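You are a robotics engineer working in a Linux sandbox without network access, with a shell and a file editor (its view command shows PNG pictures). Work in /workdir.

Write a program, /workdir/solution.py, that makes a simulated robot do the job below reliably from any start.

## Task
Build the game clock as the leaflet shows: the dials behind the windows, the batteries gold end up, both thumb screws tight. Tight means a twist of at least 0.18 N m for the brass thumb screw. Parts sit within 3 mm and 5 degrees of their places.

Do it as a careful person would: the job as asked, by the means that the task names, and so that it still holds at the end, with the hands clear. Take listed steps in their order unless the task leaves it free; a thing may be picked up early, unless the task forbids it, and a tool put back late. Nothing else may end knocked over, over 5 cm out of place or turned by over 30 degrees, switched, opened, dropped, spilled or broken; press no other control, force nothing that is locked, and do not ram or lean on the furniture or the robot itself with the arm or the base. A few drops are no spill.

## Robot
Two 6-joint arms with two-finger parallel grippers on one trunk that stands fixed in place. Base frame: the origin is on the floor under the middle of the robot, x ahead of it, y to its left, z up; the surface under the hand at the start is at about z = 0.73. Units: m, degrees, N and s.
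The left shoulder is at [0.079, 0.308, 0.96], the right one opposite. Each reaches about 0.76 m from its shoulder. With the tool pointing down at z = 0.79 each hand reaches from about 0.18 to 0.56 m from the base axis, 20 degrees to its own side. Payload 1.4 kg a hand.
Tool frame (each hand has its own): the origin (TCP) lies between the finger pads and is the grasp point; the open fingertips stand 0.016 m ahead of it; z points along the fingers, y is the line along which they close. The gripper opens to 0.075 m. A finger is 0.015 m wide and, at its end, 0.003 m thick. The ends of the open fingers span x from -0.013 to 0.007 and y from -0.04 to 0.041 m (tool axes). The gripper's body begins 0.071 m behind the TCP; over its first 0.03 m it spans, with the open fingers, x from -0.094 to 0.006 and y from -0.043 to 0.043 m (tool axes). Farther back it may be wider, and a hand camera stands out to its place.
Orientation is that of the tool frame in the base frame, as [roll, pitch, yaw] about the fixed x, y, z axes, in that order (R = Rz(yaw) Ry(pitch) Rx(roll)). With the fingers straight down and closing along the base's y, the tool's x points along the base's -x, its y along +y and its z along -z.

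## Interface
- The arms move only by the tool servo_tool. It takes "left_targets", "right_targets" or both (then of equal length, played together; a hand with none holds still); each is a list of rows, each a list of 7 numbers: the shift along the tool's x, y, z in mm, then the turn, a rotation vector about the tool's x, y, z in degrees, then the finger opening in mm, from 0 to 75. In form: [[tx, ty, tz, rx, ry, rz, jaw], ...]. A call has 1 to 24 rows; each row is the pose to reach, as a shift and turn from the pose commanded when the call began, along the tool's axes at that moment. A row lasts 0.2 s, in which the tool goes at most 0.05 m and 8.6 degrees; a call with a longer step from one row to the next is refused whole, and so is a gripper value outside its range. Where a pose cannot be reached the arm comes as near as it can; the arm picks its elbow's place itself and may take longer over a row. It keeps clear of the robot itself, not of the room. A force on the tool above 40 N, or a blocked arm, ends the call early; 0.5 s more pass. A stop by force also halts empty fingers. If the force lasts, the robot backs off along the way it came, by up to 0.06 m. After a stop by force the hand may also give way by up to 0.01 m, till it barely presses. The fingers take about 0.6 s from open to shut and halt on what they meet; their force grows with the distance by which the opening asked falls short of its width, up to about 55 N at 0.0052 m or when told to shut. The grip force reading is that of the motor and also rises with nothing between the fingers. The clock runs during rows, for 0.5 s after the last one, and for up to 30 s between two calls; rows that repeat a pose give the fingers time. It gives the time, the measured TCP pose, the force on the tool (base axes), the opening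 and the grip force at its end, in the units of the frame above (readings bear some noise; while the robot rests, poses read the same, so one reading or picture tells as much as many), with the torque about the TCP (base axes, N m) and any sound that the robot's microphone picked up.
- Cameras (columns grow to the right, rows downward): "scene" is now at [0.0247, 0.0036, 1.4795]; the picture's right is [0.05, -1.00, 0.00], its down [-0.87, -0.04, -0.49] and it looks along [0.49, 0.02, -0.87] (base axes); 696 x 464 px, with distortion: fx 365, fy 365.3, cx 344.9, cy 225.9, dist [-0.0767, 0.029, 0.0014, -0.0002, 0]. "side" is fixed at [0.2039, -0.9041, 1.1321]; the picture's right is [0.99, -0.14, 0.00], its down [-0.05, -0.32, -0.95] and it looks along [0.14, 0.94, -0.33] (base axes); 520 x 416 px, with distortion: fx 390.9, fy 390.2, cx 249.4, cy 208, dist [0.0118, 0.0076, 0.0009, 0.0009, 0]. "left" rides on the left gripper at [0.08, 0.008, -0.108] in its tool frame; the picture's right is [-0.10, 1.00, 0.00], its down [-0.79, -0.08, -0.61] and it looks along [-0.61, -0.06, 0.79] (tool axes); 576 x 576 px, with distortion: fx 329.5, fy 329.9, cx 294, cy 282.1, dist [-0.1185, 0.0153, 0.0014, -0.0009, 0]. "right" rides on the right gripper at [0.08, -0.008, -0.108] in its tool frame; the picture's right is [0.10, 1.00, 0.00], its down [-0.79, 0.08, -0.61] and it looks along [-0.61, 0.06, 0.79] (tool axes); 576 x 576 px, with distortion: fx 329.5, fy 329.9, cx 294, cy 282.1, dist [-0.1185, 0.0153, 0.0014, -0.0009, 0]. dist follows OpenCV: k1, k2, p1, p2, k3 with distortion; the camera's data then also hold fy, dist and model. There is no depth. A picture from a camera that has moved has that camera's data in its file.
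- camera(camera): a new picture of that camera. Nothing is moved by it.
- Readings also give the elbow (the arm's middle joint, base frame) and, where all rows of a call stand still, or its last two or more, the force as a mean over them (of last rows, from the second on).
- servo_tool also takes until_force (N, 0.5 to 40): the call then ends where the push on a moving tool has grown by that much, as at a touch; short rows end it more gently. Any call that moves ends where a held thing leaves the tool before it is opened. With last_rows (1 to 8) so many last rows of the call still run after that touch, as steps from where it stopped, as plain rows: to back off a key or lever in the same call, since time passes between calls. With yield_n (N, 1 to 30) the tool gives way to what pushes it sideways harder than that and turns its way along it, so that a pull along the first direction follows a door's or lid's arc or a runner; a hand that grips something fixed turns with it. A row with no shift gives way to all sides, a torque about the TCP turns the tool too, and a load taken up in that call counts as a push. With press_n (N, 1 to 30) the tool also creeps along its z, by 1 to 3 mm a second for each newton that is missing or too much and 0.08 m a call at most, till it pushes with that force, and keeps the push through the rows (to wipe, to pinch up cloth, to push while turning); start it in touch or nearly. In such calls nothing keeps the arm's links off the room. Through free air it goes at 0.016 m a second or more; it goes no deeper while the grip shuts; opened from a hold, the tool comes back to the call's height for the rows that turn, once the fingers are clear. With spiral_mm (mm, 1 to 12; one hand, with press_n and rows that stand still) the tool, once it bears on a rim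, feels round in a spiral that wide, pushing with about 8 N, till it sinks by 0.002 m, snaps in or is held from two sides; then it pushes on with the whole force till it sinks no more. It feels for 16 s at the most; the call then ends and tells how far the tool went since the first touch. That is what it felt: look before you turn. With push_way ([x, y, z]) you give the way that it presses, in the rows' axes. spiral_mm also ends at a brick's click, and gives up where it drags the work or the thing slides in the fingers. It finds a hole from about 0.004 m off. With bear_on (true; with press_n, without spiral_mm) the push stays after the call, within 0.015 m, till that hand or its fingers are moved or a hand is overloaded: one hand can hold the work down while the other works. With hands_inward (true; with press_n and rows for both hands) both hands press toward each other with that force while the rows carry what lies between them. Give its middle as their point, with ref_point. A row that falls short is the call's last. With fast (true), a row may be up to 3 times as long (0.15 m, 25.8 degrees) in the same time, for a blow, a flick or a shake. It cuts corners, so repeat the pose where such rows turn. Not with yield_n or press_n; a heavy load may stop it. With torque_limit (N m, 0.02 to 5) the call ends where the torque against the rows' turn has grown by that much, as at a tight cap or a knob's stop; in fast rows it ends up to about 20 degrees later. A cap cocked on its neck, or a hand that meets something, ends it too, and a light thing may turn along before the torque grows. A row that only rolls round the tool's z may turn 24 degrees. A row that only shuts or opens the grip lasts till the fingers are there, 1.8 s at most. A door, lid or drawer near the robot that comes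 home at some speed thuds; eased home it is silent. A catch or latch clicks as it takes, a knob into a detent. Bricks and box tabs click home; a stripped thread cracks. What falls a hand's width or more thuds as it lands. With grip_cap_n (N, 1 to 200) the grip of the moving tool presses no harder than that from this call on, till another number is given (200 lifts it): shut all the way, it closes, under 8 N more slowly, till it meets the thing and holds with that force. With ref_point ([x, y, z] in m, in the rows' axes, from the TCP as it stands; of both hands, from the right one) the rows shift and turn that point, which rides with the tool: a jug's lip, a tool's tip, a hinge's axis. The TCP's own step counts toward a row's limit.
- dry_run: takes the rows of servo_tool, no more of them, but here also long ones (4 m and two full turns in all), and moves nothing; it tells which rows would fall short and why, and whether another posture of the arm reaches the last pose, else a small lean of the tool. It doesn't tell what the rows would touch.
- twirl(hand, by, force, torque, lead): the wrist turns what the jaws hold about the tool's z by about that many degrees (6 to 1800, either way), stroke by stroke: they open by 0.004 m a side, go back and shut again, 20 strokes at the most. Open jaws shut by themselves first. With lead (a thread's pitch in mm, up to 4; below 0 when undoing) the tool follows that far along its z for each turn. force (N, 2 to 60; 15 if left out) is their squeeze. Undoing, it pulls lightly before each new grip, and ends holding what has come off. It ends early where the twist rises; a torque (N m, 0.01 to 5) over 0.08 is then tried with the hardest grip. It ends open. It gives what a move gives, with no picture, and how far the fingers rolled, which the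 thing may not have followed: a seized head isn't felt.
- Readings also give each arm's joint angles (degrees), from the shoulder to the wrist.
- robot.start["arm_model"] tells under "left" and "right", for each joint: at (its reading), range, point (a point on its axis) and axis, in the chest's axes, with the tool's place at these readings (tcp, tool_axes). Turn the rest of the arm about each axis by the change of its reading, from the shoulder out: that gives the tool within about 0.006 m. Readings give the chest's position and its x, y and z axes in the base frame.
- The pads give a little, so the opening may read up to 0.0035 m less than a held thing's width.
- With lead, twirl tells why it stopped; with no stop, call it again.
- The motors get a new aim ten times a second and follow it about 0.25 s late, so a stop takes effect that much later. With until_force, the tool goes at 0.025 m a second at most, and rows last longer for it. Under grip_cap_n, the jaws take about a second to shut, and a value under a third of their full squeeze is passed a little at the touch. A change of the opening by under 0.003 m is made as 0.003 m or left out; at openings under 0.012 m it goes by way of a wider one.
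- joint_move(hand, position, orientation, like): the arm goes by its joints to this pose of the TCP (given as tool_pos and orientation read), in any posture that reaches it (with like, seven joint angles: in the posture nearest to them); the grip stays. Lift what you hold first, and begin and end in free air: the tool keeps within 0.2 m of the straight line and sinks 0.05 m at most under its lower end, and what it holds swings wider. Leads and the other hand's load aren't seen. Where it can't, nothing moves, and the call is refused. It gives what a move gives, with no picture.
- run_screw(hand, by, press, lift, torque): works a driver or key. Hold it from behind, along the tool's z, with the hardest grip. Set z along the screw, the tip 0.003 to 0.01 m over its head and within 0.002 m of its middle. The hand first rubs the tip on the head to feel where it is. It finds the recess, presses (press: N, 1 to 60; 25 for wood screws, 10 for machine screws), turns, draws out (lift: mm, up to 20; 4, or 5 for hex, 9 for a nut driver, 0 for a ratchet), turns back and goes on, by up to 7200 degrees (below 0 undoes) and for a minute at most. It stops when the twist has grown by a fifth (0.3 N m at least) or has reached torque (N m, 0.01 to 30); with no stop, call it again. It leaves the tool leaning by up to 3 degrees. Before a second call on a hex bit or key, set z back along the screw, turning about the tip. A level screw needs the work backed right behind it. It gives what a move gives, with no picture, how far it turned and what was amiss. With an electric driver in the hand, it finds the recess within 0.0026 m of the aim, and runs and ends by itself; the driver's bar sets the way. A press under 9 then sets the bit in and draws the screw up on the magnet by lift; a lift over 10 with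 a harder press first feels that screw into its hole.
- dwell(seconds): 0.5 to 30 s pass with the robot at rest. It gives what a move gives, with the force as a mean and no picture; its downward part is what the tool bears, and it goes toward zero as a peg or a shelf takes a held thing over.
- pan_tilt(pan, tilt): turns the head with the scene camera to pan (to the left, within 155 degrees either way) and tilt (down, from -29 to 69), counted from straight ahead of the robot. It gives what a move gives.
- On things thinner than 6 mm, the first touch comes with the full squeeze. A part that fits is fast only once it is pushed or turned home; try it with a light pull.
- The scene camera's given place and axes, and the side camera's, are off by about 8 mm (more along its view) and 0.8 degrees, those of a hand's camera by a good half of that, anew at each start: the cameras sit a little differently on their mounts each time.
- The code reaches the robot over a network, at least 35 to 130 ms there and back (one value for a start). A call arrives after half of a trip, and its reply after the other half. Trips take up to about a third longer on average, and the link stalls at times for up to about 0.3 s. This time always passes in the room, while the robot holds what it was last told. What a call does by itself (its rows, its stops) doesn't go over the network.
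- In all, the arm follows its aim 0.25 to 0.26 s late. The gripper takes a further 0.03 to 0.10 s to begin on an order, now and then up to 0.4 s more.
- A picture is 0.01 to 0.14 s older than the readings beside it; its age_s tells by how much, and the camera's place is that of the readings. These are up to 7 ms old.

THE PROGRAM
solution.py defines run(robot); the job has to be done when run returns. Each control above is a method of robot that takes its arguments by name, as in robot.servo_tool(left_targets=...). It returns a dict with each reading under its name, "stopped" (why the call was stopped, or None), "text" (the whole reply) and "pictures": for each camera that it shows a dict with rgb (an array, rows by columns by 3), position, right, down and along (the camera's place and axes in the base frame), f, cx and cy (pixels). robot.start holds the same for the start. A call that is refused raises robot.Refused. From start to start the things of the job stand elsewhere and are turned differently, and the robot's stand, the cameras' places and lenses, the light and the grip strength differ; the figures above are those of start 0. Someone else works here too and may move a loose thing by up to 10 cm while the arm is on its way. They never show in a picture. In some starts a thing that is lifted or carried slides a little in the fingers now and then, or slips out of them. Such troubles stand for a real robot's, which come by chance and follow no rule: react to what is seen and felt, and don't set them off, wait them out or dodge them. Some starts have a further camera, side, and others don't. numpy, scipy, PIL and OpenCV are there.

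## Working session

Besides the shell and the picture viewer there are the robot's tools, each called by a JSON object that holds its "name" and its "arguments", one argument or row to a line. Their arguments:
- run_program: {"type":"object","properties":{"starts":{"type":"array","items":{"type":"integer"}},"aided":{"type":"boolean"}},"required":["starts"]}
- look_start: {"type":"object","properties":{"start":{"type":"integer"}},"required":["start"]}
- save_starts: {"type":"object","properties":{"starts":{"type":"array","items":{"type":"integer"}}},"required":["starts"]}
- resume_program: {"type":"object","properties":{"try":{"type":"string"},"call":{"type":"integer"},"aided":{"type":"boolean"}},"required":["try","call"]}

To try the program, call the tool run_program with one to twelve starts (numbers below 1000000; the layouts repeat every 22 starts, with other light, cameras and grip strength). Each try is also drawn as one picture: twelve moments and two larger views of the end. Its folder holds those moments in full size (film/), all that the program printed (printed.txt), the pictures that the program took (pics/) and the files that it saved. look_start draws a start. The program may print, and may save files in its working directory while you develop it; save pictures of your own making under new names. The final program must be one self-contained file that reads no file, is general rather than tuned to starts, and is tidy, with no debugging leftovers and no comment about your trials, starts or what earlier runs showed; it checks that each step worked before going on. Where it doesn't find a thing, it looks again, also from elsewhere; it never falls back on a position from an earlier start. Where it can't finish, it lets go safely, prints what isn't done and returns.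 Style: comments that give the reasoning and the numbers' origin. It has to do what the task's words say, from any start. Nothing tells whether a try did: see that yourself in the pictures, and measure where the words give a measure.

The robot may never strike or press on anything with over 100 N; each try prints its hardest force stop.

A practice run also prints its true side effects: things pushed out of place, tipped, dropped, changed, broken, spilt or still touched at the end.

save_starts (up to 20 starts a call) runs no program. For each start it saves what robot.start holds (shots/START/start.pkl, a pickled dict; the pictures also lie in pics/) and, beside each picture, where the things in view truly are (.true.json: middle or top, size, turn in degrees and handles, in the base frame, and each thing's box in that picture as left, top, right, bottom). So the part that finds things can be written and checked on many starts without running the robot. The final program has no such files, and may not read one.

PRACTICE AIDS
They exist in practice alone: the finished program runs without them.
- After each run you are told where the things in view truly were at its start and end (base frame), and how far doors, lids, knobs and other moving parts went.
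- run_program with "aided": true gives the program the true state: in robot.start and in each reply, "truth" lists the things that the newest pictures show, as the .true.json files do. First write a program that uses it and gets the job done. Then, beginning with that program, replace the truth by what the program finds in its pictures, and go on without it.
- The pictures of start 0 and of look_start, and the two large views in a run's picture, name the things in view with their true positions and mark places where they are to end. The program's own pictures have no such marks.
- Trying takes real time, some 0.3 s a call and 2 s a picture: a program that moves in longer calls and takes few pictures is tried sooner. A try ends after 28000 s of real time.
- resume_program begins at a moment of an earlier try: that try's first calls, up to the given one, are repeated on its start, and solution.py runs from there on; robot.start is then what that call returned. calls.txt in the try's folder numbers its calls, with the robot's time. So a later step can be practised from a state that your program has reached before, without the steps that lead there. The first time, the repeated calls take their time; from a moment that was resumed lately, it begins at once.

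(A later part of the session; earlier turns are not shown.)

```bash
cd /workdir; cat src/40_vision.py
```

```text
# --------------------------------------------------------------------------------- vision

# Edges are sought in these mixtures of R, G and B; brightness counts little, since shadows
# change it too.
MIX = np.array([[1, -0.5, -0.5], [0, 0.87, -0.87], [0.2, 0.2, 0.2]], np.float32)
PAINT_MIX = np.array(list(PAINT.values())) @ MIX.T

# Typical looks of each colour in light, in shade and (brass) when it mirrors the table:
# log(R / G), log(B / G) and log(G / the table's G), each channel raised by 8 against noise.
LOOKS = {"table": ((-0.75, 0, 0), (-0.5, 0, 0.3), (-0.75, -0.03, -0.7), (-0.38, 0, 0.3)),
         "wood": ((0.5, -0.5, -0.6), (0.33, -0.3, -0.3), (0.5, -0.35, -1.3), (0.25, -0.3, -1.0)),
         "pine": ((0.08, -0.25, 0.6), (0.05, -0.35, -0.1), (0.05, -0.18, 0.7)),
         "brass": ((0.25, -1.2, 0.2), (0.2, -0.7, 0.5), (0.1, -1.2, -0.6), (-0.25, -0.9, -0.8),
                   (0.45, -0.95, -1.15)),
         "orange": ((0.75, -1.0, -0.2), (0.62, -0.55, 0.1)),
         "red": ((1.25, -0.05, -0.7), (0.8, 0, -0.2)),
         "blue": ((-0.8, 0.8, -0.8), (-0.6, 0.5, -1.1)),
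         "dark": ((0, 0.05, -0.9), (0, 0, -1.7), (-0.25, 0, -1.3), (-0.05, 0.03, -0.25)),
         "white": ((0, 0, 0.8), (-0.08, 0, 0.45), (0, 0.02, 0.25))}


def colour_table():
    """The nearest look for each cell of a grid over the three logarithms (16 steps a unit)."""
    looks = np.array(sum(LOOKS.values(), ()))
    names = np.array([COLOURS.index(name) for name in LOOKS for _ in LOOKS[name]], np.uint8)
    ticks = np.arange(-40, 40) / 16
    return np.array([names[norm((grid([red], ticks, ticks)[:, None] - looks) * (1, 1, 0.3)).argmin(1)]
                     for red in ticks]).reshape(80, 80, 80)


def agreement():
    """What a label (column) says for a surface of a colour (row): 1 for it, below 0 against."""
    table = np.full((len(COLOURS), UNSEEN + 1), -1.0, np.float32)
    table[:, COLOURS.index("table")], table[:, UNSEEN] = -1.5, 0
    np.fill_diagonal(table, 1)
    mistakes = {"wood": dict(dark=0, orange=0.3, brass=0, pine=-0.3), "pine": dict(white=0.3),
                "white": dict(pine=0, dark=-0.3), "orange": dict(wood=0, brass=0.3),
                "brass": dict(wood=0, pine=0, dark=0, orange=0.25), "blue": dict(dark=0),
                "dark": dict(wood=-0.3, table=-0.5), "hole": dict(dark=1, wood=0),
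                "thread": dict(white=2, dark=1, pine=1, brass=0)}
    for colour, labels in mistakes.items():
        table[COLOURS.index(colour), [COLOURS.index(label) for label in labels]] = list(labels.values())
    table[[COLOURS.index(colour) for colour in ("steel", "glass", "slot", "bezel")]] = 0
    return table


LABELS, AGREE = colour_table(), agreement()


class Lens:
    """A camera's optics, and what its pictures have told of its colour cast and exposure."""
    casts, exposure = (), PAINT["table"][1]

    def __init__(self, picture):
        self.f = np.array([picture["f"], picture["fy"]])
        self.centre = np.array([picture["cx"], picture["cy"]])
        self.dist = np.array(picture["dist"], float)
        self.size = np.array(picture["rgb"].shape[1::-1])

    def project(self, points):
        """Pixels of points in the camera's axes; those behind it land far outside."""
        depth = np.maximum(points[..., 2], 5 * MM)
        x, y = points[..., 0] / depth, points[..., 1] / depth
        k1, k2, p1, p2, k3 = self.dist
        r = np.minimum(x * x + y * y, 4)
        gain = 1 + r * (k1 + r * (k2 + r * k3))
        seen = np.stack([x * gain + 2 * p1 * x * y + p2 * (r + 2 * x * x),
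                         y * gain + 2 * p2 * x * y + p1 * (r + 2 * y * y)], -1)
        return np.where(depth[..., None] > 5 * MM, np.clip(seen, -3, 3), -3) * self.f + self.centre

    def rays(self, pixels):
        K = np.array([[self.f[0], 0, self.centre[0]], [0, self.f[1], self.centre[1]], Z])
        flat = cv2.undistortPointsIter(np.asarray(pixels, float).reshape(-1, 1, 2), K, self.dist,
                                       None, None, (cv2.TERM_CRITERIA_COUNT, 15, 0))
        return np.c_[flat[:, 0], np.ones(len(flat))]


def lookup(image, pixels):
    """An image's values at pixels; its border stands for everything outside."""
    u = np.clip(pixels[..., 0] + 0.5, 0, image.shape[1] - 1).astype(int)
    v = np.clip(pixels[..., 1] + 0.5, 0, image.shape[0] - 1).astype(int)
    return image[v, u]


def cast(scene, rays):
    """Casts camera rays at (shape, pose) pairs; what they miss is taken for table."""
    depth, colour, face = np.full(len(rays), 9.0), np.zeros(len(rays), int), np.zeros(len(rays), int)
    ways = unit(rays)
    for shape, T in scene:
        middle = apply(T, shape.middle)
        near = np.flatnonzero(norm(middle - ways * (ways @ middle)[:, None]) < shape.radius)
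        if len(near):
            found = shape.cast(inv(T)[:3, 3], rays[near] @ T[:3, :3])
            first = found[0] < depth[near]
            depth[near[first]], colour[near[first]], face[near[first]] = (a[first] for a in found)
    return depth, colour, face


class View:
    """One picture, with its colours sorted out and the robot's own hand masked."""

    def __init__(self, picture, lens):
        self.lens = lens
        rgb = cv2.GaussianBlur(picture["rgb"].astype(np.float32), (0, 0), 0.7)
        # The grey gripper body fills the bottom middle of every picture: the white reference.
        height, width = rgb.shape[:2]
        grey = rgb[-height // 10:, 2 * width // 5:3 * width // 5].mean((0, 1))
        lens.casts += (grey / grey[1],)
        rgb /= np.median(lens.casts, 0)
        log = np.log(rgb + 8)
        red, blue = log[..., 0] - log[..., 1], log[..., 2] - log[..., 1]
        teal = rgb[::4, ::4, 1][(red[::4, ::4] < -0.45) & (np.abs(blue[::4, ::4]) < 0.2)]
        if len(teal) > 800:
            lens.exposure = float(np.median(teal))
        self.exposure = lens.exposure  # DEV
        self.features = rgb @ MIX.T * np.float32(PAINT["table"][1] / lens.exposure)
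        cells = (np.clip(a * 16 + 40.5, 0, 79).astype(np.uint8)
                 for a in (red, blue, log[..., 1] - np.float32(np.log(lens.exposure + 8))))
        self.light = cv2.dilate(self.features[..., 2], np.ones((5, 5)))
        self.colours = LABELS[tuple(cells)]
        self.labels = self.colours

    def hide(self, mask):
        self.labels = np.where(mask, np.uint8(UNSEEN), self.colours)

    def marks(self, shape, T, others):
        """The edges of a shape at pose T that should show, among the other things.

        Returns points on them, the direction across each and the step of colour that way. A
        crease within one colour has a step of unknown sign, and so has mirroring steel.
        """
        pixel = norm(apply(T, shape.middle)) / self.lens.f[0]
        piece, spot, way = shape.edges(inv(T)[:3, 3], pixel * np.clip(shape.radius / pixel / 25, 3, 8))
        points = shape.place(piece, spot)
        seen = apply(T, points)
        keep = lookup(self.labels, self.lens.project(seen)) != UNSEEN
        if (rim := shape.end_rim(inv(T)[:3, 3])) is not None:
            keep &= np.abs(points[:, 2] - rim[2]) < 1.5 * MM
        keep = np.flatnonzero(keep)
        seen = seen[keep]
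        across = unit(np.cross(seen, way[keep] @ T[:3, :3].T))
        ray, aside = seen / seen[:, 2:], across * 1.3 / self.lens.f[0]
        found = cast([(shape, T)] + others, np.vstack([ray, ray - aside, ray + aside]))
        depth, colour, face = (a.reshape(3, -1) for a in found)
        # Where no table lies behind a thing, it is mostly a light wall or the leaflet.
        beyond = lookup(self.colours, self.lens.project(np.array([ray - 4 * aside, ray + 4 * aside])))
        colour[1:][(depth[1:] >= 9) & (beyond == COLOURS.index("white"))] = COLOURS.index("white")
        plain = colour[1] == colour[2]
        shows = ~plain | (face[1] != face[2]) | (np.abs(depth[1] - depth[2]) > 8 * MM)
        shows &= depth[0] > seen[:, 2] - 0.6 * MM
        step = PAINT_MIX[colour[2]] - PAINT_MIX[colour[1]] * ~plain[:, None]
        plain |= (colour[1:] == COLOURS.index("steel")).any(0)
        keep = keep[shows]
        self.dev = piece[keep], spot[keep]  # DEV
        return points[keep], across[shows] @ T[:3, :3], step[shows], plain[shows]

    def slopes(self, T, points, across):
        """Where marks fall, their normals there, and how far a small motion moves them."""
        seen = apply(T, points)
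        pixels = self.lens.project(seen)
        by_axis = (self.lens.project(seen[:, None] + T[:3, :3].T * 1e-5) - pixels[:, None]) / 1e-5
        along = np.einsum("nk,nkp->np", np.cross(across, seen @ T[:3, :3]), by_axis)
        normals = unit(along[:, ::-1] * (1, -1))
        normals *= np.sign(np.einsum("nk,nkp,np->n", across, by_axis, normals))[:, None]
        slope = np.einsum("nkp,np->nk", by_axis, normals)
        return pixels, normals, np.c_[slope, np.cross(points, slope)]

    def crossings(self, pixels, normals, step, plain, reach):
        """Edges of the right colour step along each normal: offsets and strengths (0 to 1)."""
        offsets = np.arange(-reach - 1.5, reach + 1.6, 0.5)
        profile = 0
        for aside in (-1.2, 0, 1.2):
            at = (pixels + aside * normals[:, ::-1] * (1, -1))[:, None] + offsets[:, None] * normals[:, None]
            profile = profile + cv2.remap(self.features, at.astype(np.float32), None, cv2.INTER_LINEAR,
                                          borderMode=cv2.BORDER_REPLICATE) / 3
        rise = np.einsum("nsk,nk->ns", profile[:, 4:] - profile[:, :-4], unit(step))
        rise[plain] = np.abs(rise[plain])
        before, here, after = rise[:, :-2], rise[:, 1:-1], rise[:, 2:]
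        # Steps under 2 are grain; a third of the expected step counts in full.
        full = np.clip(norm(step) / 3, 6, 18)[:, None]
        strength = np.clip((here - 2) / full, 0, 1) * (here >= before) * (here > after)
        fine = 0.25 * np.clip((before - after) / np.minimum(before - 2 * here + after, -1e-6), -1, 1)
        return offsets[3:-3] + fine, strength

    def search(self, T, marks, prior, rng):
        """The motion within the prior that lays the most marks on edges (cross-entropy search)."""
        points, across, step, plain = (m[::len(m) // 200 + 1] for m in marks)
        pixels, normals, J = self.slopes(T, points, across)
        doubt = np.sqrt(np.einsum("ni,ij,nj->n", J, prior, J).mean())
        if doubt < 0.6:
            return np.zeros(6)
        reach = int(min(3.5 * doubt + 2, 45))
        strength = self.crossings(pixels, normals, step, plain, reach)[1] * np.where(plain, 0.4, 1)[:, None]
        root = np.linalg.cholesky(prior)
        J, mean, scatter = J @ root, np.zeros(6), np.eye(6) * 1.5
        for _ in range(6):
            blur = max(0.35 * np.sqrt(np.einsum("ni,ij,nj->n", J, scatter, J).mean()), 0.7)
            bell = np.exp(-0.5 * (np.arange(-int(6 * blur), int(6 * blur) + 1) / (2 * blur)) ** 2)
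            near = np.minimum(cv2.filter2D(strength, -1, bell[None], borderType=cv2.BORDER_CONSTANT), 1)
            tries = np.vstack([mean, rng.multivariate_normal(mean, scatter, 400)])
            column = np.clip((tries @ J.T + reach) * 2 + 0.5, 0, near.shape[1] - 1).astype(int)
            score = 60 * near[np.arange(len(J)), column].mean(1) - 0.5 * norm(tries) ** 2
            best = tries[np.argsort(-score)[:24]]
            mean, scatter = best[:8].mean(0), np.cov(best.T) + 0.05 * scatter
        return root @ mean

    def align(self, marker, T, prior, rng):
        """Fits a pose near T (with this covariance) to the edges that marker(pose) names.

        Returns the motion from T, the edges' information on it (matrix, vector), the share of
        the clear marks that were found and their number; None if too little of the thing shows.
        """
        marks = marker(T)
        if len(marks[0]) < 10:
            return None
        motion = self.search(T, marks, prior, rng)
        if motion.any():
            marks = marker(T @ nudge(motion))
        points, across, step, plain = marks
        # An edge has to show if its colours differ well, unless it lies in deep shade.
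        lit = lookup(self.light, self.lens.project(apply(T @ nudge(motion), points))) > 17
        clear = ~plain & (norm(step) > 25) & lit
        if clear.sum() < 8:
            return None
        stiffness = np.linalg.inv(prior)
        for reach, soft in ((4, 1.5), (3, 1.0), (2, 0.7), (2, 0.5), (2, 0.5)):
            pixels, normals, J = self.slopes(T @ nudge(motion), points, across)
            offsets, strength = self.crossings(pixels, normals, step, plain, reach)
            pick = np.arange(len(J)), (strength * np.exp(-(offsets / reach) ** 2)).argmax(1)
            offsets, strength = offsets[pick], strength[pick]
            # A mark is good to 0.7 px. Beyond 60 marks, more of them share the same errors.
            weight = strength * np.where(plain, 0.4, 1) / (1 + (offsets / soft) ** 2)
            weight /= 0.7 ** 2 * max(1, weight.sum() / 60)
            matrix = J.T @ (J * weight[:, None])
            vector = J.T @ (weight * offsets) + matrix @ motion
            motion = np.linalg.solve(matrix + stiffness, vector)
        self.fit = pixels, normals, offsets, strength, marks  # DEV
        # A long thing that has slid along itself misses only its ends, so the direction in
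        # which the fewest edges are found counts as much as all the others.
        found = (strength > 0.3) & (np.abs(offsets) < 1.2) & clear
        A, B = (normals[m].T @ normals[m] + 1.5 * np.eye(2) for m in (clear, found))
        weakest = np.linalg.eigvals(np.linalg.solve(A, B)).real.min()
        return motion, matrix, vector, (found.sum() / clear.sum() + weakest) / 2, clear.sum()

    def match(self, shape, T, labels):
        """The area (px) of a shape at poses T whose colours agree with the labels, less that
        of the colours that don't. Only faces turned away are taken as hidden."""
        seen = apply(T, shape.skin)
        facing = np.maximum(-np.sum(seen * (shape.normal @ np.swapaxes(T[..., :3, :3], -1, -2)), -1), 0)
        area = shape.area * facing * self.lens.f.prod() / norm(seen) ** 3
        return np.sum(area * AGREE[shape.tint, lookup(labels, self.lens.project(seen))], -1)

    def outline(self, shape, T, margin):
        """A mask of all that a shape covers, grown by a margin (px)."""
        mask = np.zeros(self.labels.shape, np.uint8)
        seen = apply(T, shape.body)
        if seen[:, 2].max() > 0.02:
            hull = cv2.convexHull(self.lens.project(seen[seen[:, 2] > 0.02]).round().astype(np.int32))
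            cv2.fillConvexPoly(mask, hull, 1)
            cv2.polylines(mask, [hull], True, 1, 2 * margin + 1)
        return mask > 0

    def check(self, shape, T, others):
        """Compares the picture's colours with a shape at pose T.

        Returns how well they agree on its visible part (up to 1), how much of its main colour
        lies unexplained just outside it (as a share of that part), and that part's share.
        """
        pixels = self.lens.project(apply(T, shape.body))
        low, high = np.clip([pixels.min(0), pixels.max(0)], -0.3 * self.lens.size, 1.3 * self.lens.size)
        step = max((high - low).max() / 44, 0.7)
        ticks = [np.arange(a - 5 * step, b + 5 * step, step) for a, b in zip(low, high)]
        pixels = grid(*ticks)
        rays, label = self.lens.rays(pixels), lookup(self.labels, pixels)
        (depth, colour, _), behind = cast([(shape, T)], rays), cast(others, rays)[0]
        covers = (depth < 9).reshape(len(ticks[0]), -1).astype(np.uint8)
        shows = (depth < behind + MM) & (depth < 9) & (label != UNSEEN)
        telling = shows & AGREE[colour].any(1)
        if not telling.any():
            return 1, 0, shows.sum() / (covers.sum() + 1)
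        fringe = (cv2.dilate(covers, np.ones((11, 11))) > cv2.dilate(covers, np.ones((3, 3)))).ravel()
        spill = fringe & (behind >= 9) & (label == shape.colour[0])
        return AGREE[colour, label][telling].mean(), spill.sum() / telling.sum(), shows.sum() / covers.sum()

    def guess(self, kind, rest, colour, blob, labels, camera, rng):
        """The places and turns on the table at which a kind, lying so, best explains a blob:
        (score, pose) of the best, and of the best that is turned clearly otherwise."""
        shape, sign = SHAPES[kind], COLOURS.index(colour)
        key = apply(rest, shape.skin[shape.tint == sign].mean(0))
        way = camera[:3, :3] @ self.lens.rays(blob.mean(0))[0]
        spot = camera[:3, 3] + way * (TABLE + key[2] - camera[2, 3]) / min(way[2], -0.05)
        size = np.r_[[0.25 * shape.skin[shape.tint == sign].std(0).max() + MM] * 2, 0.2]
        # Each eighth of a turn has its own search, so that no direction is lost early.
        sectors = 1 if kind in ROUND and abs(rest[2, 2]) > 0.99 else 8
        best = np.c_[np.tile(spot[:2], (sectors, 1)), np.arange(sectors) * np.pi / 4]
        for shrink in (1.8, 1.2, 0.7, 0.4, 0.2):
            tries = best[:, None] + rng.normal(0, size * shrink, (len(best), 14, 3)) * (np.arange(14) > 0)[:, None]
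            poses = pose(about(Z, tries[..., 2]), tries * (1, 1, 0) + TABLE * Z) @ shifted(rest, -key * (1, 1, 0))
            score = self.match(shape, inv(camera) @ poses, labels)
            pick = np.arange(len(best)), score.argmax(1)
            best, poses, score = tries[pick], poses[pick], score[pick]
            if shrink == 1.2:
                best = best[np.argsort(-score)[:4]]
        first = score.argmax()
        period = 1 if kind in ROUND + ("movement", "case", "closed case") else 2
        turned = np.flatnonzero(np.cos(period * (best[:, 2] - best[first, 2])) < 0.8)
        return [(score[i], poses[i]) for i in [first, *turned[np.argsort(-score[turned])[:1]]]]

    def tumble(self, kind, colour, blob, labels, depth, rng):
        """The three poses, turned anyhow, in which a kind best explains a blob. Each is set back
        along its line of sight until it touches what lies behind it, at these depths."""
        shape, ray = SHAPES[kind], self.lens.rays(blob.mean(0))[0]
        coloured = shape.skin[shape.tint == COLOURS.index(colour)]
        turns = Rotation.from_quat(rng.normal(size=(400, 4))).as_matrix()[:, None]
        asides = np.zeros((400, 1, 3))
        for shrink, count in ((1, 12), (0.7, 8), (0.45, 5), (0.25, 3), (0.12, 3), (0, 3)):
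            far = np.full(turns.shape[:2], lookup(depth, blob.mean(0)) - shape.radius)
            for _ in range(3):
                poses = pose(turns, far[..., None] * ray + asides - turns @ coloured.mean(0))
                seen = apply(poses, shape.body[::3])
                far += np.clip((lookup(depth, self.lens.project(seen)) - seen[..., 2]).min(-1), -0.03, 0.03)
            score = self.match(shape, poses, labels)
            order = np.argsort(-score.max(1))[:count]
            pick = order, score.argmax(1)[order]
            noise = rng.normal(0, shrink, (2, count, 24, 3)) * (np.arange(24) > 0)[:, None]
            turns = turn(noise[0] * 18 * DEG) @ turns[pick][:, None]
            asides = asides[pick][:, None] + noise[1] * (4 * MM, 4 * MM, 0)
        return poses[pick]
```

```bash
cd /workdir; grep -n "part 11" runs/035_start18/log.txt | head -3; awk '/== the screw \(part 11\)/{f=1} f' runs/035_start18/log.txt | cut -c1-170 | head -70; cat src/35_parts.py | sed -n 55,104p
```

```text
232:== the screw (part 11) | call 450 look 124 t 823 cpu 138
236:== the screw (part 11) | call 458 look 125 t 841 cpu 139
== the screw (part 11) | call 450 look 124 t 823 cpu 138
screw right cost 3.2 5 tilt 44/50 skew 0 t 787.8
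  look 0 True False [-4.8, -4.5, 21.0, 37.7, 154.8, 44.9]
Trouble: the screw lies otherwise than it seemed.
== the screw (part 11) | call 458 look 125 t 841 cpu 139
screw right cost 2.4 20 tilt 3/70 skew 0 t 840.8
  look 0 True False [-0.7, -0.1, 0.4, -0.3, 0.7, 0.8]
  look 1 True False [-0.8, -0.1, 0.5, -0.3, 0.7, 0.9]
  look 2 False False [-0.8, -0.1, 0.5, -0.3, 0.7, 0.9]
  miss [0.4, 0.4, 0.6, -0.3, 0.1, 0.0]
  width 22.3 of 23.6, 51 N
  hold False False case False [0.0, 0.0, 0.0, 0.0, 0.0, 0.0]
  hold False False case True [0.0, 0.0, 0.0, 0.0, 0.0, 0.0]
  hold False False case True [0.0, 0.0, 0.0, 0.0, 0.0, 0.0]
  peck 0 mouth 8.9 drop 0.0 [-0.3, -0.1, -1.4, 0.1, 0.4, 0.0]
  hold False False case True [0.0, 0.0, 0.0, 0.0, 0.0, 0.0]
  depth [-0.2, -1.3, -0.8, -0.2, 0.1, 0.0]
  seated False False 0 [-0.0, 0.0, -0.0, 0.0, 0.0, 0.0]
  seated True False 3 [-2.1, 3.1, -3.9, -2.9, -1.9, 0.0]
== tightening screw 1 | call 487 look 134 t 886 cpu 143
twirl right tilt 0 stroke 150 t 881.6
  screw True False [-0.3, -0.2, -0.7, 0.4, -0.6, 0.0] [-0.1  0.2 -3.4] [-1.5, 1.2, -23.9, 0.0, -1.0, 0.3]
  screw False False [-0.3, -0.2, -0.7, 0.4, -0.6, 0.0] [0.6 0.1 0. ] [1.2, -2.3, -12.7, 0.4, -0.0, -0.2]
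  screw False False [-0.3, -0.2, -1.1, 0.4, -0.6, 0.0] [-0.  0.  0.] [-2.0, -0.9, -1.7, 0.4, -0.8, 0.5]
  screw False False [-0.3, -0.2, -1.5, 0.4, -0.6, 0.0] [0. 0. 0.] [-1.3, -0.2, -0.8, 0.4, -0.5, 0.3]
  screw False False [-0.3, -0.2, -2.0, 0.4, -0.6, 0.0] [ 0.  0. -0.] [-1.0, 0.3, 0.2, -0.0, -0.4, 0.0]
  screw False True [-0.3, -0.2, -2.4, 0.4, -0.6, 0.0] [-1.2 -0.7  7.8] [-1.6, 0.5, 0.7, -0.1, -0.2, 0.5]
  screw False False [-0.3, -0.2, -2.8, 0.4, -0.6, 0.0] [-0.  0. -0.] [0.6, 0.9, -0.2, -0.2, -0.0, 0.2]
  screw False False [-0.3, -0.2, -3.2, 0.4, -0.6, 0.0] [-0.  0. -0.] [-0.7, 1.0, 0.5, -0.2, -0.1, 0.2]
  screw False False [-0.3, -0.2, -3.6, 0.4, -0.6, 0.0] [-0.  0. -0.] [-0.7, 1.0, 1.2, -0.3, -0.1, 0.1]
  screw False False [-0.3, -0.2, -4.0, 0.4, -0.6, 0.0] [-0.  0. -0.] [0.3, 1.9, 0.3, -0.2, 0.1, 0.1]
  screw False False [-0.3, -0.2, -4.5, 0.4, -0.6, 0.0] [-0.  0. -0.] [-0.6, 1.9, 0.9, -0.3, -0.2, 0.2]
  screw False False [-0.3, -0.2, -4.9, 0.4, -0.6, 0.0] [ 0.  0. -0.] [-0.3, 1.6, 1.4, -0.6, -0.2, 0.2]
  screw False False [-0.3, -0.2, -5.3, 0.4, -0.6, 0.0] [ 0.  0. -0.] [0.1, 1.2, 1.4, -0.4, -0.2, 0.3]
  screw False False [-0.3, -0.2, -5.7, 0.4, -0.6, 0.0] [ 0.  0. -0.] [0.2, 1.6, 1.0, -0.2, -0.1, 0.1]
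  screw False False [-0.3, -0.2, -6.1, 0.4, -0.6, 0.0] [ 0.  0. -0.] [-0.3, 2.1, 1.1, -0.3, -0.3, 0.0]
  screw False False [-0.3, -0.2, -6.3, 0.4, -0.6, 0.0] [-0.  0. -0.] [-1.6, 1.4, 1.0, -0.1, -0.2, 0.3]
  screw False False [-0.3, -0.2, -6.3, 0.4, -0.6, 0.0] [ 0.  0. -0.] [0.6, 0.7, 0.9, -0.4, 0.1, 0.1]
  twists [0.   0.   0.13 0.2  0.24 0.26 0.19 0.19 0.19 0.2  0.32 0.25 0.32 0.33] 0.06
  turned 2222
  screw False True [-0.3, -0.2, -6.2, 0.4, -0.6, 0.0] [-0.2 -0.6 -0.5] [-2.1, 0.3, -21.1, 0.0, 0.2, 36.0]
== tightening screw 2 | call 589 look 152 t 1136 cpu 150
twirl left tilt 0 stroke 150 t 891.2
  screw False True [-2.1, 3.1, -3.9, -2.9, -2.0, 0.0] [ 0.1 -0.3 -7.2] [-2.2, 0.8, -25.6, 0.2, -0.1, -0.6]
  screw False True [-2.1, 3.1, -3.9, -2.9, -2.0, 0.0] [ 0.2 -0.3  1.2] [-0.8, -0.4, -13.2, 0.1, 0.0, 0.0]
  screw False True [-2.1, 3.1, -4.3, -2.9, -2.0, 0.0] [ 0.1 -0.2  0.7] [-1.3, 0.9, 1.2, -0.4, -0.2, 0.6]
  screw False True [-2.1, 3.1, -4.7, -2.9, -2.0, 0.0] [0.1 0.1 0.1] [-0.0, 0.3, 0.0, 0.1, 0.1, 0.3]
  screw False True [-2.1, 3.1, -5.1, -2.9, -2.0, 0.0] [-0.1 -0.1  0. ] [1.3, 0.1, 0.4, 0.1, 0.2, -0.0]
  screw False True [-2.1, 3.1, -5.5, -2.9, -2.0, 0.0] [-0.1 -0.   0. ] [1.1, 1.4, 2.0, -0.3, 0.3, 0.1]
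  screw False True [-2.1, 3.1, -6.0, -2.9, -2.0, 0.0] [ 0.1 -0.1  0.1] [1.4, 0.9, 0.8, -0.1, 0.3, 0.2]
  screw False True [-2.1, 3.1, -6.3, -2.9, -2.0, 0.0] [-0.1  0.  -0.1] [1.8, 1.3, 1.6, -0.0, 0.5, 0.1]
  screw False True [-2.1, 3.1, -6.3, -2.9, -2.0, 0.0] [ 0.   0.  -0.1] [1.7, 1.2, 1.3, -0.4, 0.6, 0.2]
  screw False True [-2.1, 3.1, -6.3, -2.9, -2.0, 0.0] [ 0.1 -0.  -0.3] [1.8, 1.1, 1.2, -0.3, 0.5, 0.2]
  screw False True [-2.1, 3.1, -6.3, -2.9, -2.0, 0.0] [-0.   0.   0.3] [1.6, 0.7, 1.6, -0.2, 0.4, 0.1]
  screw False True [-2.1, 3.1, -6.3, -2.9, -2.0, 0.0] [ 0.1 -0.1  0.1] [2.1, 1.4, 1.3, -0.4, 0.6, 0.0]
  screw False True [-2.1, 3.1, -6.3, -2.9, -2.0, 0.0] [-0.1  0.1 -0.1] [1.2, 1.3, 1.4, -0.2, 0.5, 0.3]
  screw False True [-2.1, 3.1, -6.3, -2.9, -2.0, 0.0] [-0.1 -0.1  0.1] [1.3, 0.4, 1.2, -0.1, 0.5, 0.3]
  screw False True [-2.2, 3.1, -6.3, -2.9, -2.0, 0.0] [ 0.2  0.  -0. ] [2.2, 0.6, 0.7, -0.3, 0.6, 0.2]
  screw False True [-2.2, 3.1, -6.3, -2.9, -2.0, 0.0] [-0.3 -0.2  0. ] [2.1, 1.4, 1.8, -0.2, 0.5, 0.1]
  screw False True [-2.2, 3.1, -6.3, -2.9, -2.0, 0.0] [ 0.2  0.3 -0.7] [1.1, 1.7, 1.3, -0.4, 0.3, 0.2]
  screw False True [-2.2, 3.1, -6.3, -2.9, -2.0, 0.0] [-0.2 -0.2  0.7] [2.1, 1.3, 1.3, -0.2, 0.5, 0.1]
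  screw False True [-2.2, 3.1, -6.3, -2.9, -2.0, 0.0] [ 0.1  0.  -0. ] [1.7, 0.3, 0.9, -0.3, 0.5, 0.3]
  screw False True [-2.2, 3.1, -6.3, -2.9, -2.0, 0.0] [ 0.1  0.1 -0.2] [2.1, 0.7, 1.1, -0.3, 0.5, -0.0]
  screw False True [-2.2, 3.1, -6.3, -2.9, -2.0, 0.0] [-0.1 -0.1 -0. ] [1.8, 1.0, 1.3, -0.3, 0.7, 0.1]
  screw False True [-2.2, 3.1, -6.3, -2.9, -2.0, 0.0] [-0.  -0.1  0.2] [1.4, 1.2, 2.3, -0.5, 0.5, 0.0]
  screw False True [-2.2, 3.1, -6.3, -2.9, -2.0, 0.0] [-0.   0.1 -0.2] [1.8, 0.2, 1.4, -0.1, 0.4, 0.3]
  screw False True [-2.2, 3.1, -6.3, -2.9, -2.0, 0.0] [ 0.  -0.   0.4] [1.7, 0.8, 1.1, -0.3, 0.5, 0.0]
  screw False True [-2.2, 3.1, -6.3, -2.9, -2.0, 0.0] [ 0.1 -0.  -0.1] [3.0, 1.3, 1.3, -0.3, 0.6, 0.2]
  turned 3450
  screw False True [-2.2, 3.1, -6.3, -2.9, -2.0, 0.0] [-0.1  0.1 -0.6] [2.4, 1.1, -22.2, -0.3, 0.8, 0.1]
}
SHAPES = {kind: Shape(pieces) for kind, pieces in DRAWINGS.items()}
ROUND = ("battery", "black plunger", "white plunger", "screw")
HALF_TURN = pose(about(Z, np.pi))

# The colour by which each kind is first noticed, large and sure kinds before small ones.
SIGNS = {"wood": ("case", "closed case", "top"), "pine": ("pane holder", "holder", "rocker rest"),
         "red": ("movement",), "orange": ("rocker",), "blue": ("battery",), "brass": ("screw", "battery"),
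         "white": ("white plunger",), "dark": ("black plunger",)}

# How things can lie: turned about their x and y by so many degrees. A screw or a plunger on
# its side rests on its head like a wheel, or leans on that and on its tip.
LIES = {"movement": ((0, 0), (90, 0), (-90, 0), (0, 90), (0, -90)),
        "battery": ((0, 0), (90, 0)), "rocker": ((0, 0), (90, 0)),
        "black plunger": ((0, 0), (90, 0), (74, 0), (180, 0)), "white plunger": ((0, 0), (90, 0), (74, 0), (180, 0)),
        "screw": ((66, 0), (90, 0), (180, 0))}


def alike(kind, T):
    """The poses in which a part at T is just the same."""
    if kind in ROUND:
        # Counted from the one whose y is level, the line along which a lying part is gripped.
        level = T @ pose(about(Z, np.arctan2(T[2, 1], T[2, 0]) * (abs(T[2, 2]) < 0.999)))
        return level @ pose(about(Z, np.arange(24) * 15 * DEG))
    if kind == "rocker":
        over = pose(about(X, np.pi), 8 * MM * Z)
        return T @ np.array([np.eye(4), HALF_TURN, over, HALF_TURN @ over])
    return T @ np.array([np.eye(4), HALF_TURN][:1 + (kind in ("pane", "top"))])


def like(kind, T, wanted):
    """Of the poses that are like T, the one that is turned most nearly as the wanted one."""
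    if kind in ROUND:
        return pose(swing(wanted[:3, 2], T[:3, 2]) @ wanted[:3, :3], T[:3, 3])
    poses = alike(kind, T)
    return poses[norm(gap(poses, wanted)[:, 3:]).argmin()]


def resting(kind, lie):
    """The pose of a part that lies so on z = 0, with its middle over the origin."""
    shape, R = SHAPES[kind], about(Y, lie[1] * DEG) @ about(X, lie[0] * DEG)
    lowest = (shape.body @ R[2]).min() if any(lie) else 0
    return pose(R, -(R @ shape.middle) * (1, 1, 0) - lowest * Z)


RESTING = {kind: [resting(kind, lie) for lie in LIES.get(kind, [(0, 0)])] for kind in SHAPES}

# The least and the most that a blob of such a colour covers (square mm).
SIZES = {"wood": (3000, 90000), "pine": (1200, 50000), "red": (40, 900), "orange": (300, 4000),
         "blue": (30, 1800), "brass": (120, 1600), "white": (180, 1800), "dark": (180, 1800)}
```

```bash
cd /workdir/dev; cat vw.py | head -60; cat runner.py
```

```text
"""vw.py run idx... : re-digests logged looks from their snapshots. idx may be n or n:x0,y0,size (crop)"""
from rr import *
def looks(run): return [x for x in load(run) if x[0]=='look']
def redo(x,log=True):
    w=World.__new__(World);w.arms,w.things,P,w.pictures,w.case,w.sought=pickle.loads(x[4]);arms,things=w.arms,w.things
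    for t in things: t.shape=SHAPES[t.kind]
    w.P=np.zeros((72+240,)*2);w.P[:len(P),:len(P)]=P;w.ground=Ground(arms);w.rng=np.random.default_rng(0);w.excused=[];w.ground.inside+=1;w.astray=set(os.environ.get('ASTRAY','').split(','))
    if log: w.note=lambda arm,view,k,f,tag:f and print('     %s %s sc %.2f sup %.2f ag %.2f sp %.2f sh %.2f'%(k,tag,f.score,f.support,f.agree,f.spill,f.share),f.motion/np.repeat((MM,DEG),3))
    a=w.arms[x[1]=='right'];p=pic(x[2]);return w,a,w.digest(a,p),p
def tile(ims,n=3):
    ims=ims+[0*ims[0]]*(-len(ims)%n) if len(ims)>n else ims
    return np.vstack([np.hstack(ims[i:i+n]) for i in range(0,len(ims),n)])
if __name__=='__main__':
    L=looks(sys.argv[1]);print(len(L),'looks');ims=[];raw='raw' in sys.argv;quiet='q' in sys.argv
    for s in sys.argv[2:]:
        if s in('raw','q'): continue
        i,*c=s.split(':');print('look',i);w,a,v,p=redo(L[int(i)],not quiet)
        x0,y0,n=map(int,c[0].split(',')) if c else (0,0,576);k=576/n
        im=cv2.resize(bright(p['rgb'],v.exposure),None,fx=k,fy=k,interpolation=cv2.INTER_CUBIC) if raw else draw(w,a,v,p['rgb'],k)
        ims.append(cv2.resize(im[int(y0*k):int(y0*k)+(576 if c else 480),int(x0*k):int(x0*k)+576],(576,576 if c else 480)))
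    save('a',tile(ims))
import os; os.environ['OMP_NUM_THREADS']='1'; os.environ['OPENBLAS_NUM_THREADS']='1'
import sys; sys.path.insert(0,'/workdir/dev')
from rig import *
def run(robot): whole(robot)
```

```bash
cd /workdir/dev; python vw.py 035_start18 124 125 126 127 128 131 132 133 134 | cut -c1-150 | grep -v -E "holder|rest" | head -80
```

```text
218 looks
look 124
     screw old sc 0.72 sup 0.72 ag 0.92 sp 0.00 sh 1.00 [-1.05 -1.68  2.21  0.12  1.05 -0.05]
     screw old sc 0.69 sup 0.69 ag 0.88 sp 0.00 sh 1.00 [-0.9   0.65  0.53  0.48  0.43  0.  ]
     screw new1 0 sc 0.95 sup 0.95 ag 0.94 sp 0.00 sh 1.00 [-0.97  0.22 -1.33  3.07  2.8   0.02]
     screw new1 0.12 sc 0.93 sup 0.93 ag 0.97 sp 0.00 sh 1.00 [-0.93 -1.83 -3.75  3.58  2.83  4.42]
     screw new0 0 sc 0.90 sup 0.90 ag 0.77 sp 0.00 sh 1.00 [ 0.5   0.09 -0.71 -1.67  0.13  0.06]
     screw new0 0.12 sc 1.00 sup 1.00 ag 0.78 sp 0.00 sh 1.00 [ 0.4  -0.82  1.86 -4.92  0.27 -0.02]
     screw new0 0 sc 0.56 sup 0.56 ag 0.73 sp 0.00 sh 1.00 [ 2.7  -0.2   0.05  0.58 -7.18 -2.94]
     screw new0 0.12 sc 0.96 sup 0.96 ag 0.90 sp 0.00 sh 1.00 [-7.46 -7.9  -6.58 -9.71  6.22  0.06]
     screw new2 0 sc 0.48 sup 0.48 ag 0.88 sp 0.00 sh 1.00 [ 0.19  0.27 -0.57 -0.5   0.49 -2.67]
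     screw new2 0.12 sc 0.56 sup 0.56 ag 0.83 sp 0.00 sh 1.00 [-2.24  0.35 -3.61 -0.65 -1.56 -0.18]
look 125
     screw old sc 0.83 sup 0.83 ag 0.83 sp 0.14 sh 1.00 [ 0.2  -0.26  0.36  0.71 -0.7  -0.5 ]
look 126
     screw old sc 0.58 sup 0.58 ag 0.79 sp 0.11 sh 0.99 [ 0.03 -0.08  0.1  -0.03 -0.15 -0.11]
     screw old sc 0.58 sup 0.58 ag 0.79 sp 0.11 sh 0.99 [ 0.03 -0.08  0.1  -0.03 -0.15 -0.11]
     screw new0 0 sc 0.64 sup 0.64 ag 0.72 sp 0.00 sh 1.00 [-1.19 -1.09  1.87  0.23  2.15  0.96]
     screw new1 0 sc 0.79 sup 0.79 ag 0.92 sp 0.00 sh 1.00 [-0.47  0.28 -0.73  2.48  1.09 -0.03]
     screw new2 0 sc 0.83 sup 0.83 ag 0.66 sp 0.00 sh 1.00 [-1.27  0.58 -0.24  0.09  0.37 -0.14]
     screw new1 0 sc 0.61 sup 0.61 ag 0.74 sp 0.02 sh 1.00 [ 0.63 -0.14 -0.78 -0.24 -2.14 -0.01]
look 127
     screw old sc 0.56 sup 0.56 ag 0.91 sp 0.05 sh 0.97 [ 0.06  0.3  -0.15  0.65 -0.03 -0.  ]
     screw old sc 0.56 sup 0.56 ag 0.91 sp 0.05 sh 0.97 [ 0.06  0.3  -0.15  0.65 -0.03 -0.  ]
     screw new1 0 sc 0.64 sup 0.64 ag 0.86 sp 0.00 sh 0.97 [-2.19 -0.48 -0.33 -1.54  4.58 -0.07]
     screw new1 0.12 sc 0.64 sup 0.64 ag 0.87 sp 0.02 sh 0.97 [-2.69 -4.6   1.53 -2.15  6.23 -6.77]
     screw new0 0 sc 0.65 sup 0.65 ag 0.65 sp 0.00 sh 1.00 [ 3.41 -0.66  1.03 -1.35 -7.49 -3.21]
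     screw new0 0.12 sc 0.66 sup 0.66 ag 0.64 sp 0.00 sh 1.00 [ 1.48 -3.29  2.01 -8.17 -3.3  -0.02]
     screw new1 0 sc 0.74 sup 0.74 ag 0.89 sp 0.00 sh 1.00 [-0.88  0.52 -0.12  2.05  1.5   0.01]
     screw new1 0.12 sc 0.72 sup 0.72 ag 0.92 sp 0.00 sh 1.00 [-0.75 -1.28 -1.26  2.59  1.35  3.69]
     screw new0 0 sc 0.58 sup 0.58 ag 0.64 sp 0.00 sh 1.00 [-0.16 -0.05 -0.68 -0.35 -0.76 -0.35]
     screw new0 0.12 sc 0.67 sup 0.67 ag 0.69 sp 0.00 sh 1.00 [-1.24 -3.59 -2.8  -3.87 -0.51 -0.02]
look 128
     screw old sc -0.30 sup 0.16 ag 0.09 sp 0.01 sh 0.82 [-2.26  0.01  1.34  0.06  2.7  -0.  ]
     screw old sc -0.30 sup 0.16 ag 0.09 sp 0.01 sh 0.82 [-2.27  0.01  1.33  0.05  2.7  -0.  ]
     screw old sc -0.31 sup 0.17 ag 0.07 sp 0.01 sh 0.81 [-3.22 -0.    1.15  0.05  3.12  0.  ]
look 131
     closed case old sc 0.90 sup 0.90 ag 0.99 sp 0.00 sh 0.31 [ 0.58  0.52 -0.12  0.11 -0.07  0.09]
     screw old sc -0.08 sup 0.39 ag 0.08 sp 0.00 sh 0.62 [-0.93  0.06  1.68  0.04  0.75 -0.  ]
     closed case old sc 0.90 sup 0.90 ag 0.99 sp 0.00 sh 0.31 [ 0.59  0.52 -0.12  0.11 -0.07  0.09]
     screw old sc -0.06 sup 0.41 ag 0.08 sp 0.00 sh 0.62 [-0.91  0.05  1.69  0.03  0.74 -0.  ]
     screw old sc -0.04 sup 0.42 ag 0.09 sp 0.00 sh 0.61 [-2.13  0.03  1.33  0.01  2.24 -0.  ]
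look 132
     closed case old sc 0.82 sup 0.82 ag 0.99 sp 0.00 sh 0.39 [-0.1  -0.07 -0.33  0.15 -0.1  -0.12]
     screw old sc -0.49 sup 0.05 ag 0.01 sp 0.25 sh 0.88 [-0.72 -0.32 -1.03  0.06  0.2  -0.06]
     closed case old sc 0.84 sup 0.84 ag 0.99 sp 0.00 sh 0.39 [-0.1  -0.07 -0.33  0.15 -0.09 -0.12]
     screw old sc -0.50 sup 0.05 ag 0.00 sp 0.25 sh 0.88 [-0.11 -0.16 -0.68  0.    0.12 -0.  ]
     screw old sc 0.27 sup 0.27 ag 0.62 sp 0.17 sh 0.82 [ 7.62 -4.27 -5.39 -1.56 -1.7  -0.08]
look 133
     closed case old sc 0.94 sup 0.94 ag 0.87 sp 0.00 sh 0.72 [-1.06  1.45 -0.05  0.14  0.12 -0.19]
     black plunger old sc 0.91 sup 0.91 ag 0.83 sp 0.00 sh 0.93 [ 0.11  0.49 -0.46  0.03 -0.06 -0.11]
     white plunger old sc 0.95 sup 0.95 ag 1.00 sp 0.00 sh 1.00 [ 0.17  0.1   0.16 -0.02  0.06 -0.02]
     screw old sc -0.01 sup 0.15 ag 0.40 sp 0.00 sh 1.00 [-0.06  0.24 -0.37 -0.19 -0.05  0.  ]
     closed case old sc 0.96 sup 0.96 ag 0.88 sp 0.00 sh 0.72 [-0.02  0.02 -0.24 -0.   -0.01 -0.02]
     screw old sc 0.00 sup 0.15 ag 0.40 sp 0.00 sh 1.00 [-0.03  0.23 -0.33 -0.18 -0.03  0.  ]
     screw old sc 0.57 sup 0.57 ag 0.64 sp 0.00 sh 1.00 [-1.84  4.9  -1.83 -0.68 -2.9  -0.22]
look 134
     closed case old sc 0.52 sup 0.52 ag 0.79 sp 0.00 sh 0.75 [-1.94 -2.25  0.66 -0.23  0.09  0.18]
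     black plunger old sc 1.00 sup 1.00 ag 0.87 sp 0.00 sh 0.37 [ 0.09  0.36  0.06  0.05 -0.01 -0.06]
     white plunger old sc 0.95 sup 0.95 ag 0.99 sp 0.00 sh 0.70 [-0.06 -0.3   0.08  0.02 -0.02 -0.06]
     screw old sc 0.79 sup 0.79 ag 0.92 sp 0.00 sh 1.00 [-0.39 -0.13  0.41  0.31 -0.29  0.07]
     closed case old sc 0.54 sup 0.54 ag 0.80 sp 0.00 sh 0.74 [-0.55 -0.33  0.58  0.   -0.04  0.06]
     closed case old sc 0.54 sup 0.54 ag 0.80 sp 0.00 sh 0.74 [-0.54 -0.35  0.57  0.   -0.03  0.07]
     black plunger old sc 1.00 sup 1.00 ag 0.86 sp 0.00 sh 0.37 [ 0.16  0.6   0.04  0.04 -0.   -0.1 ]
     white plunger old sc 0.95 sup 0.95 ag 0.99 sp 0.00 sh 0.70 [ 0.03 -0.28  0.05  0.01  0.01 -0.2 ]
     screw old sc 0.75 sup 0.75 ag 0.93 sp 0.00 sh 1.00 [-0.25 -0.37 -0.48  0.27 -0.41  0.1 ]
```

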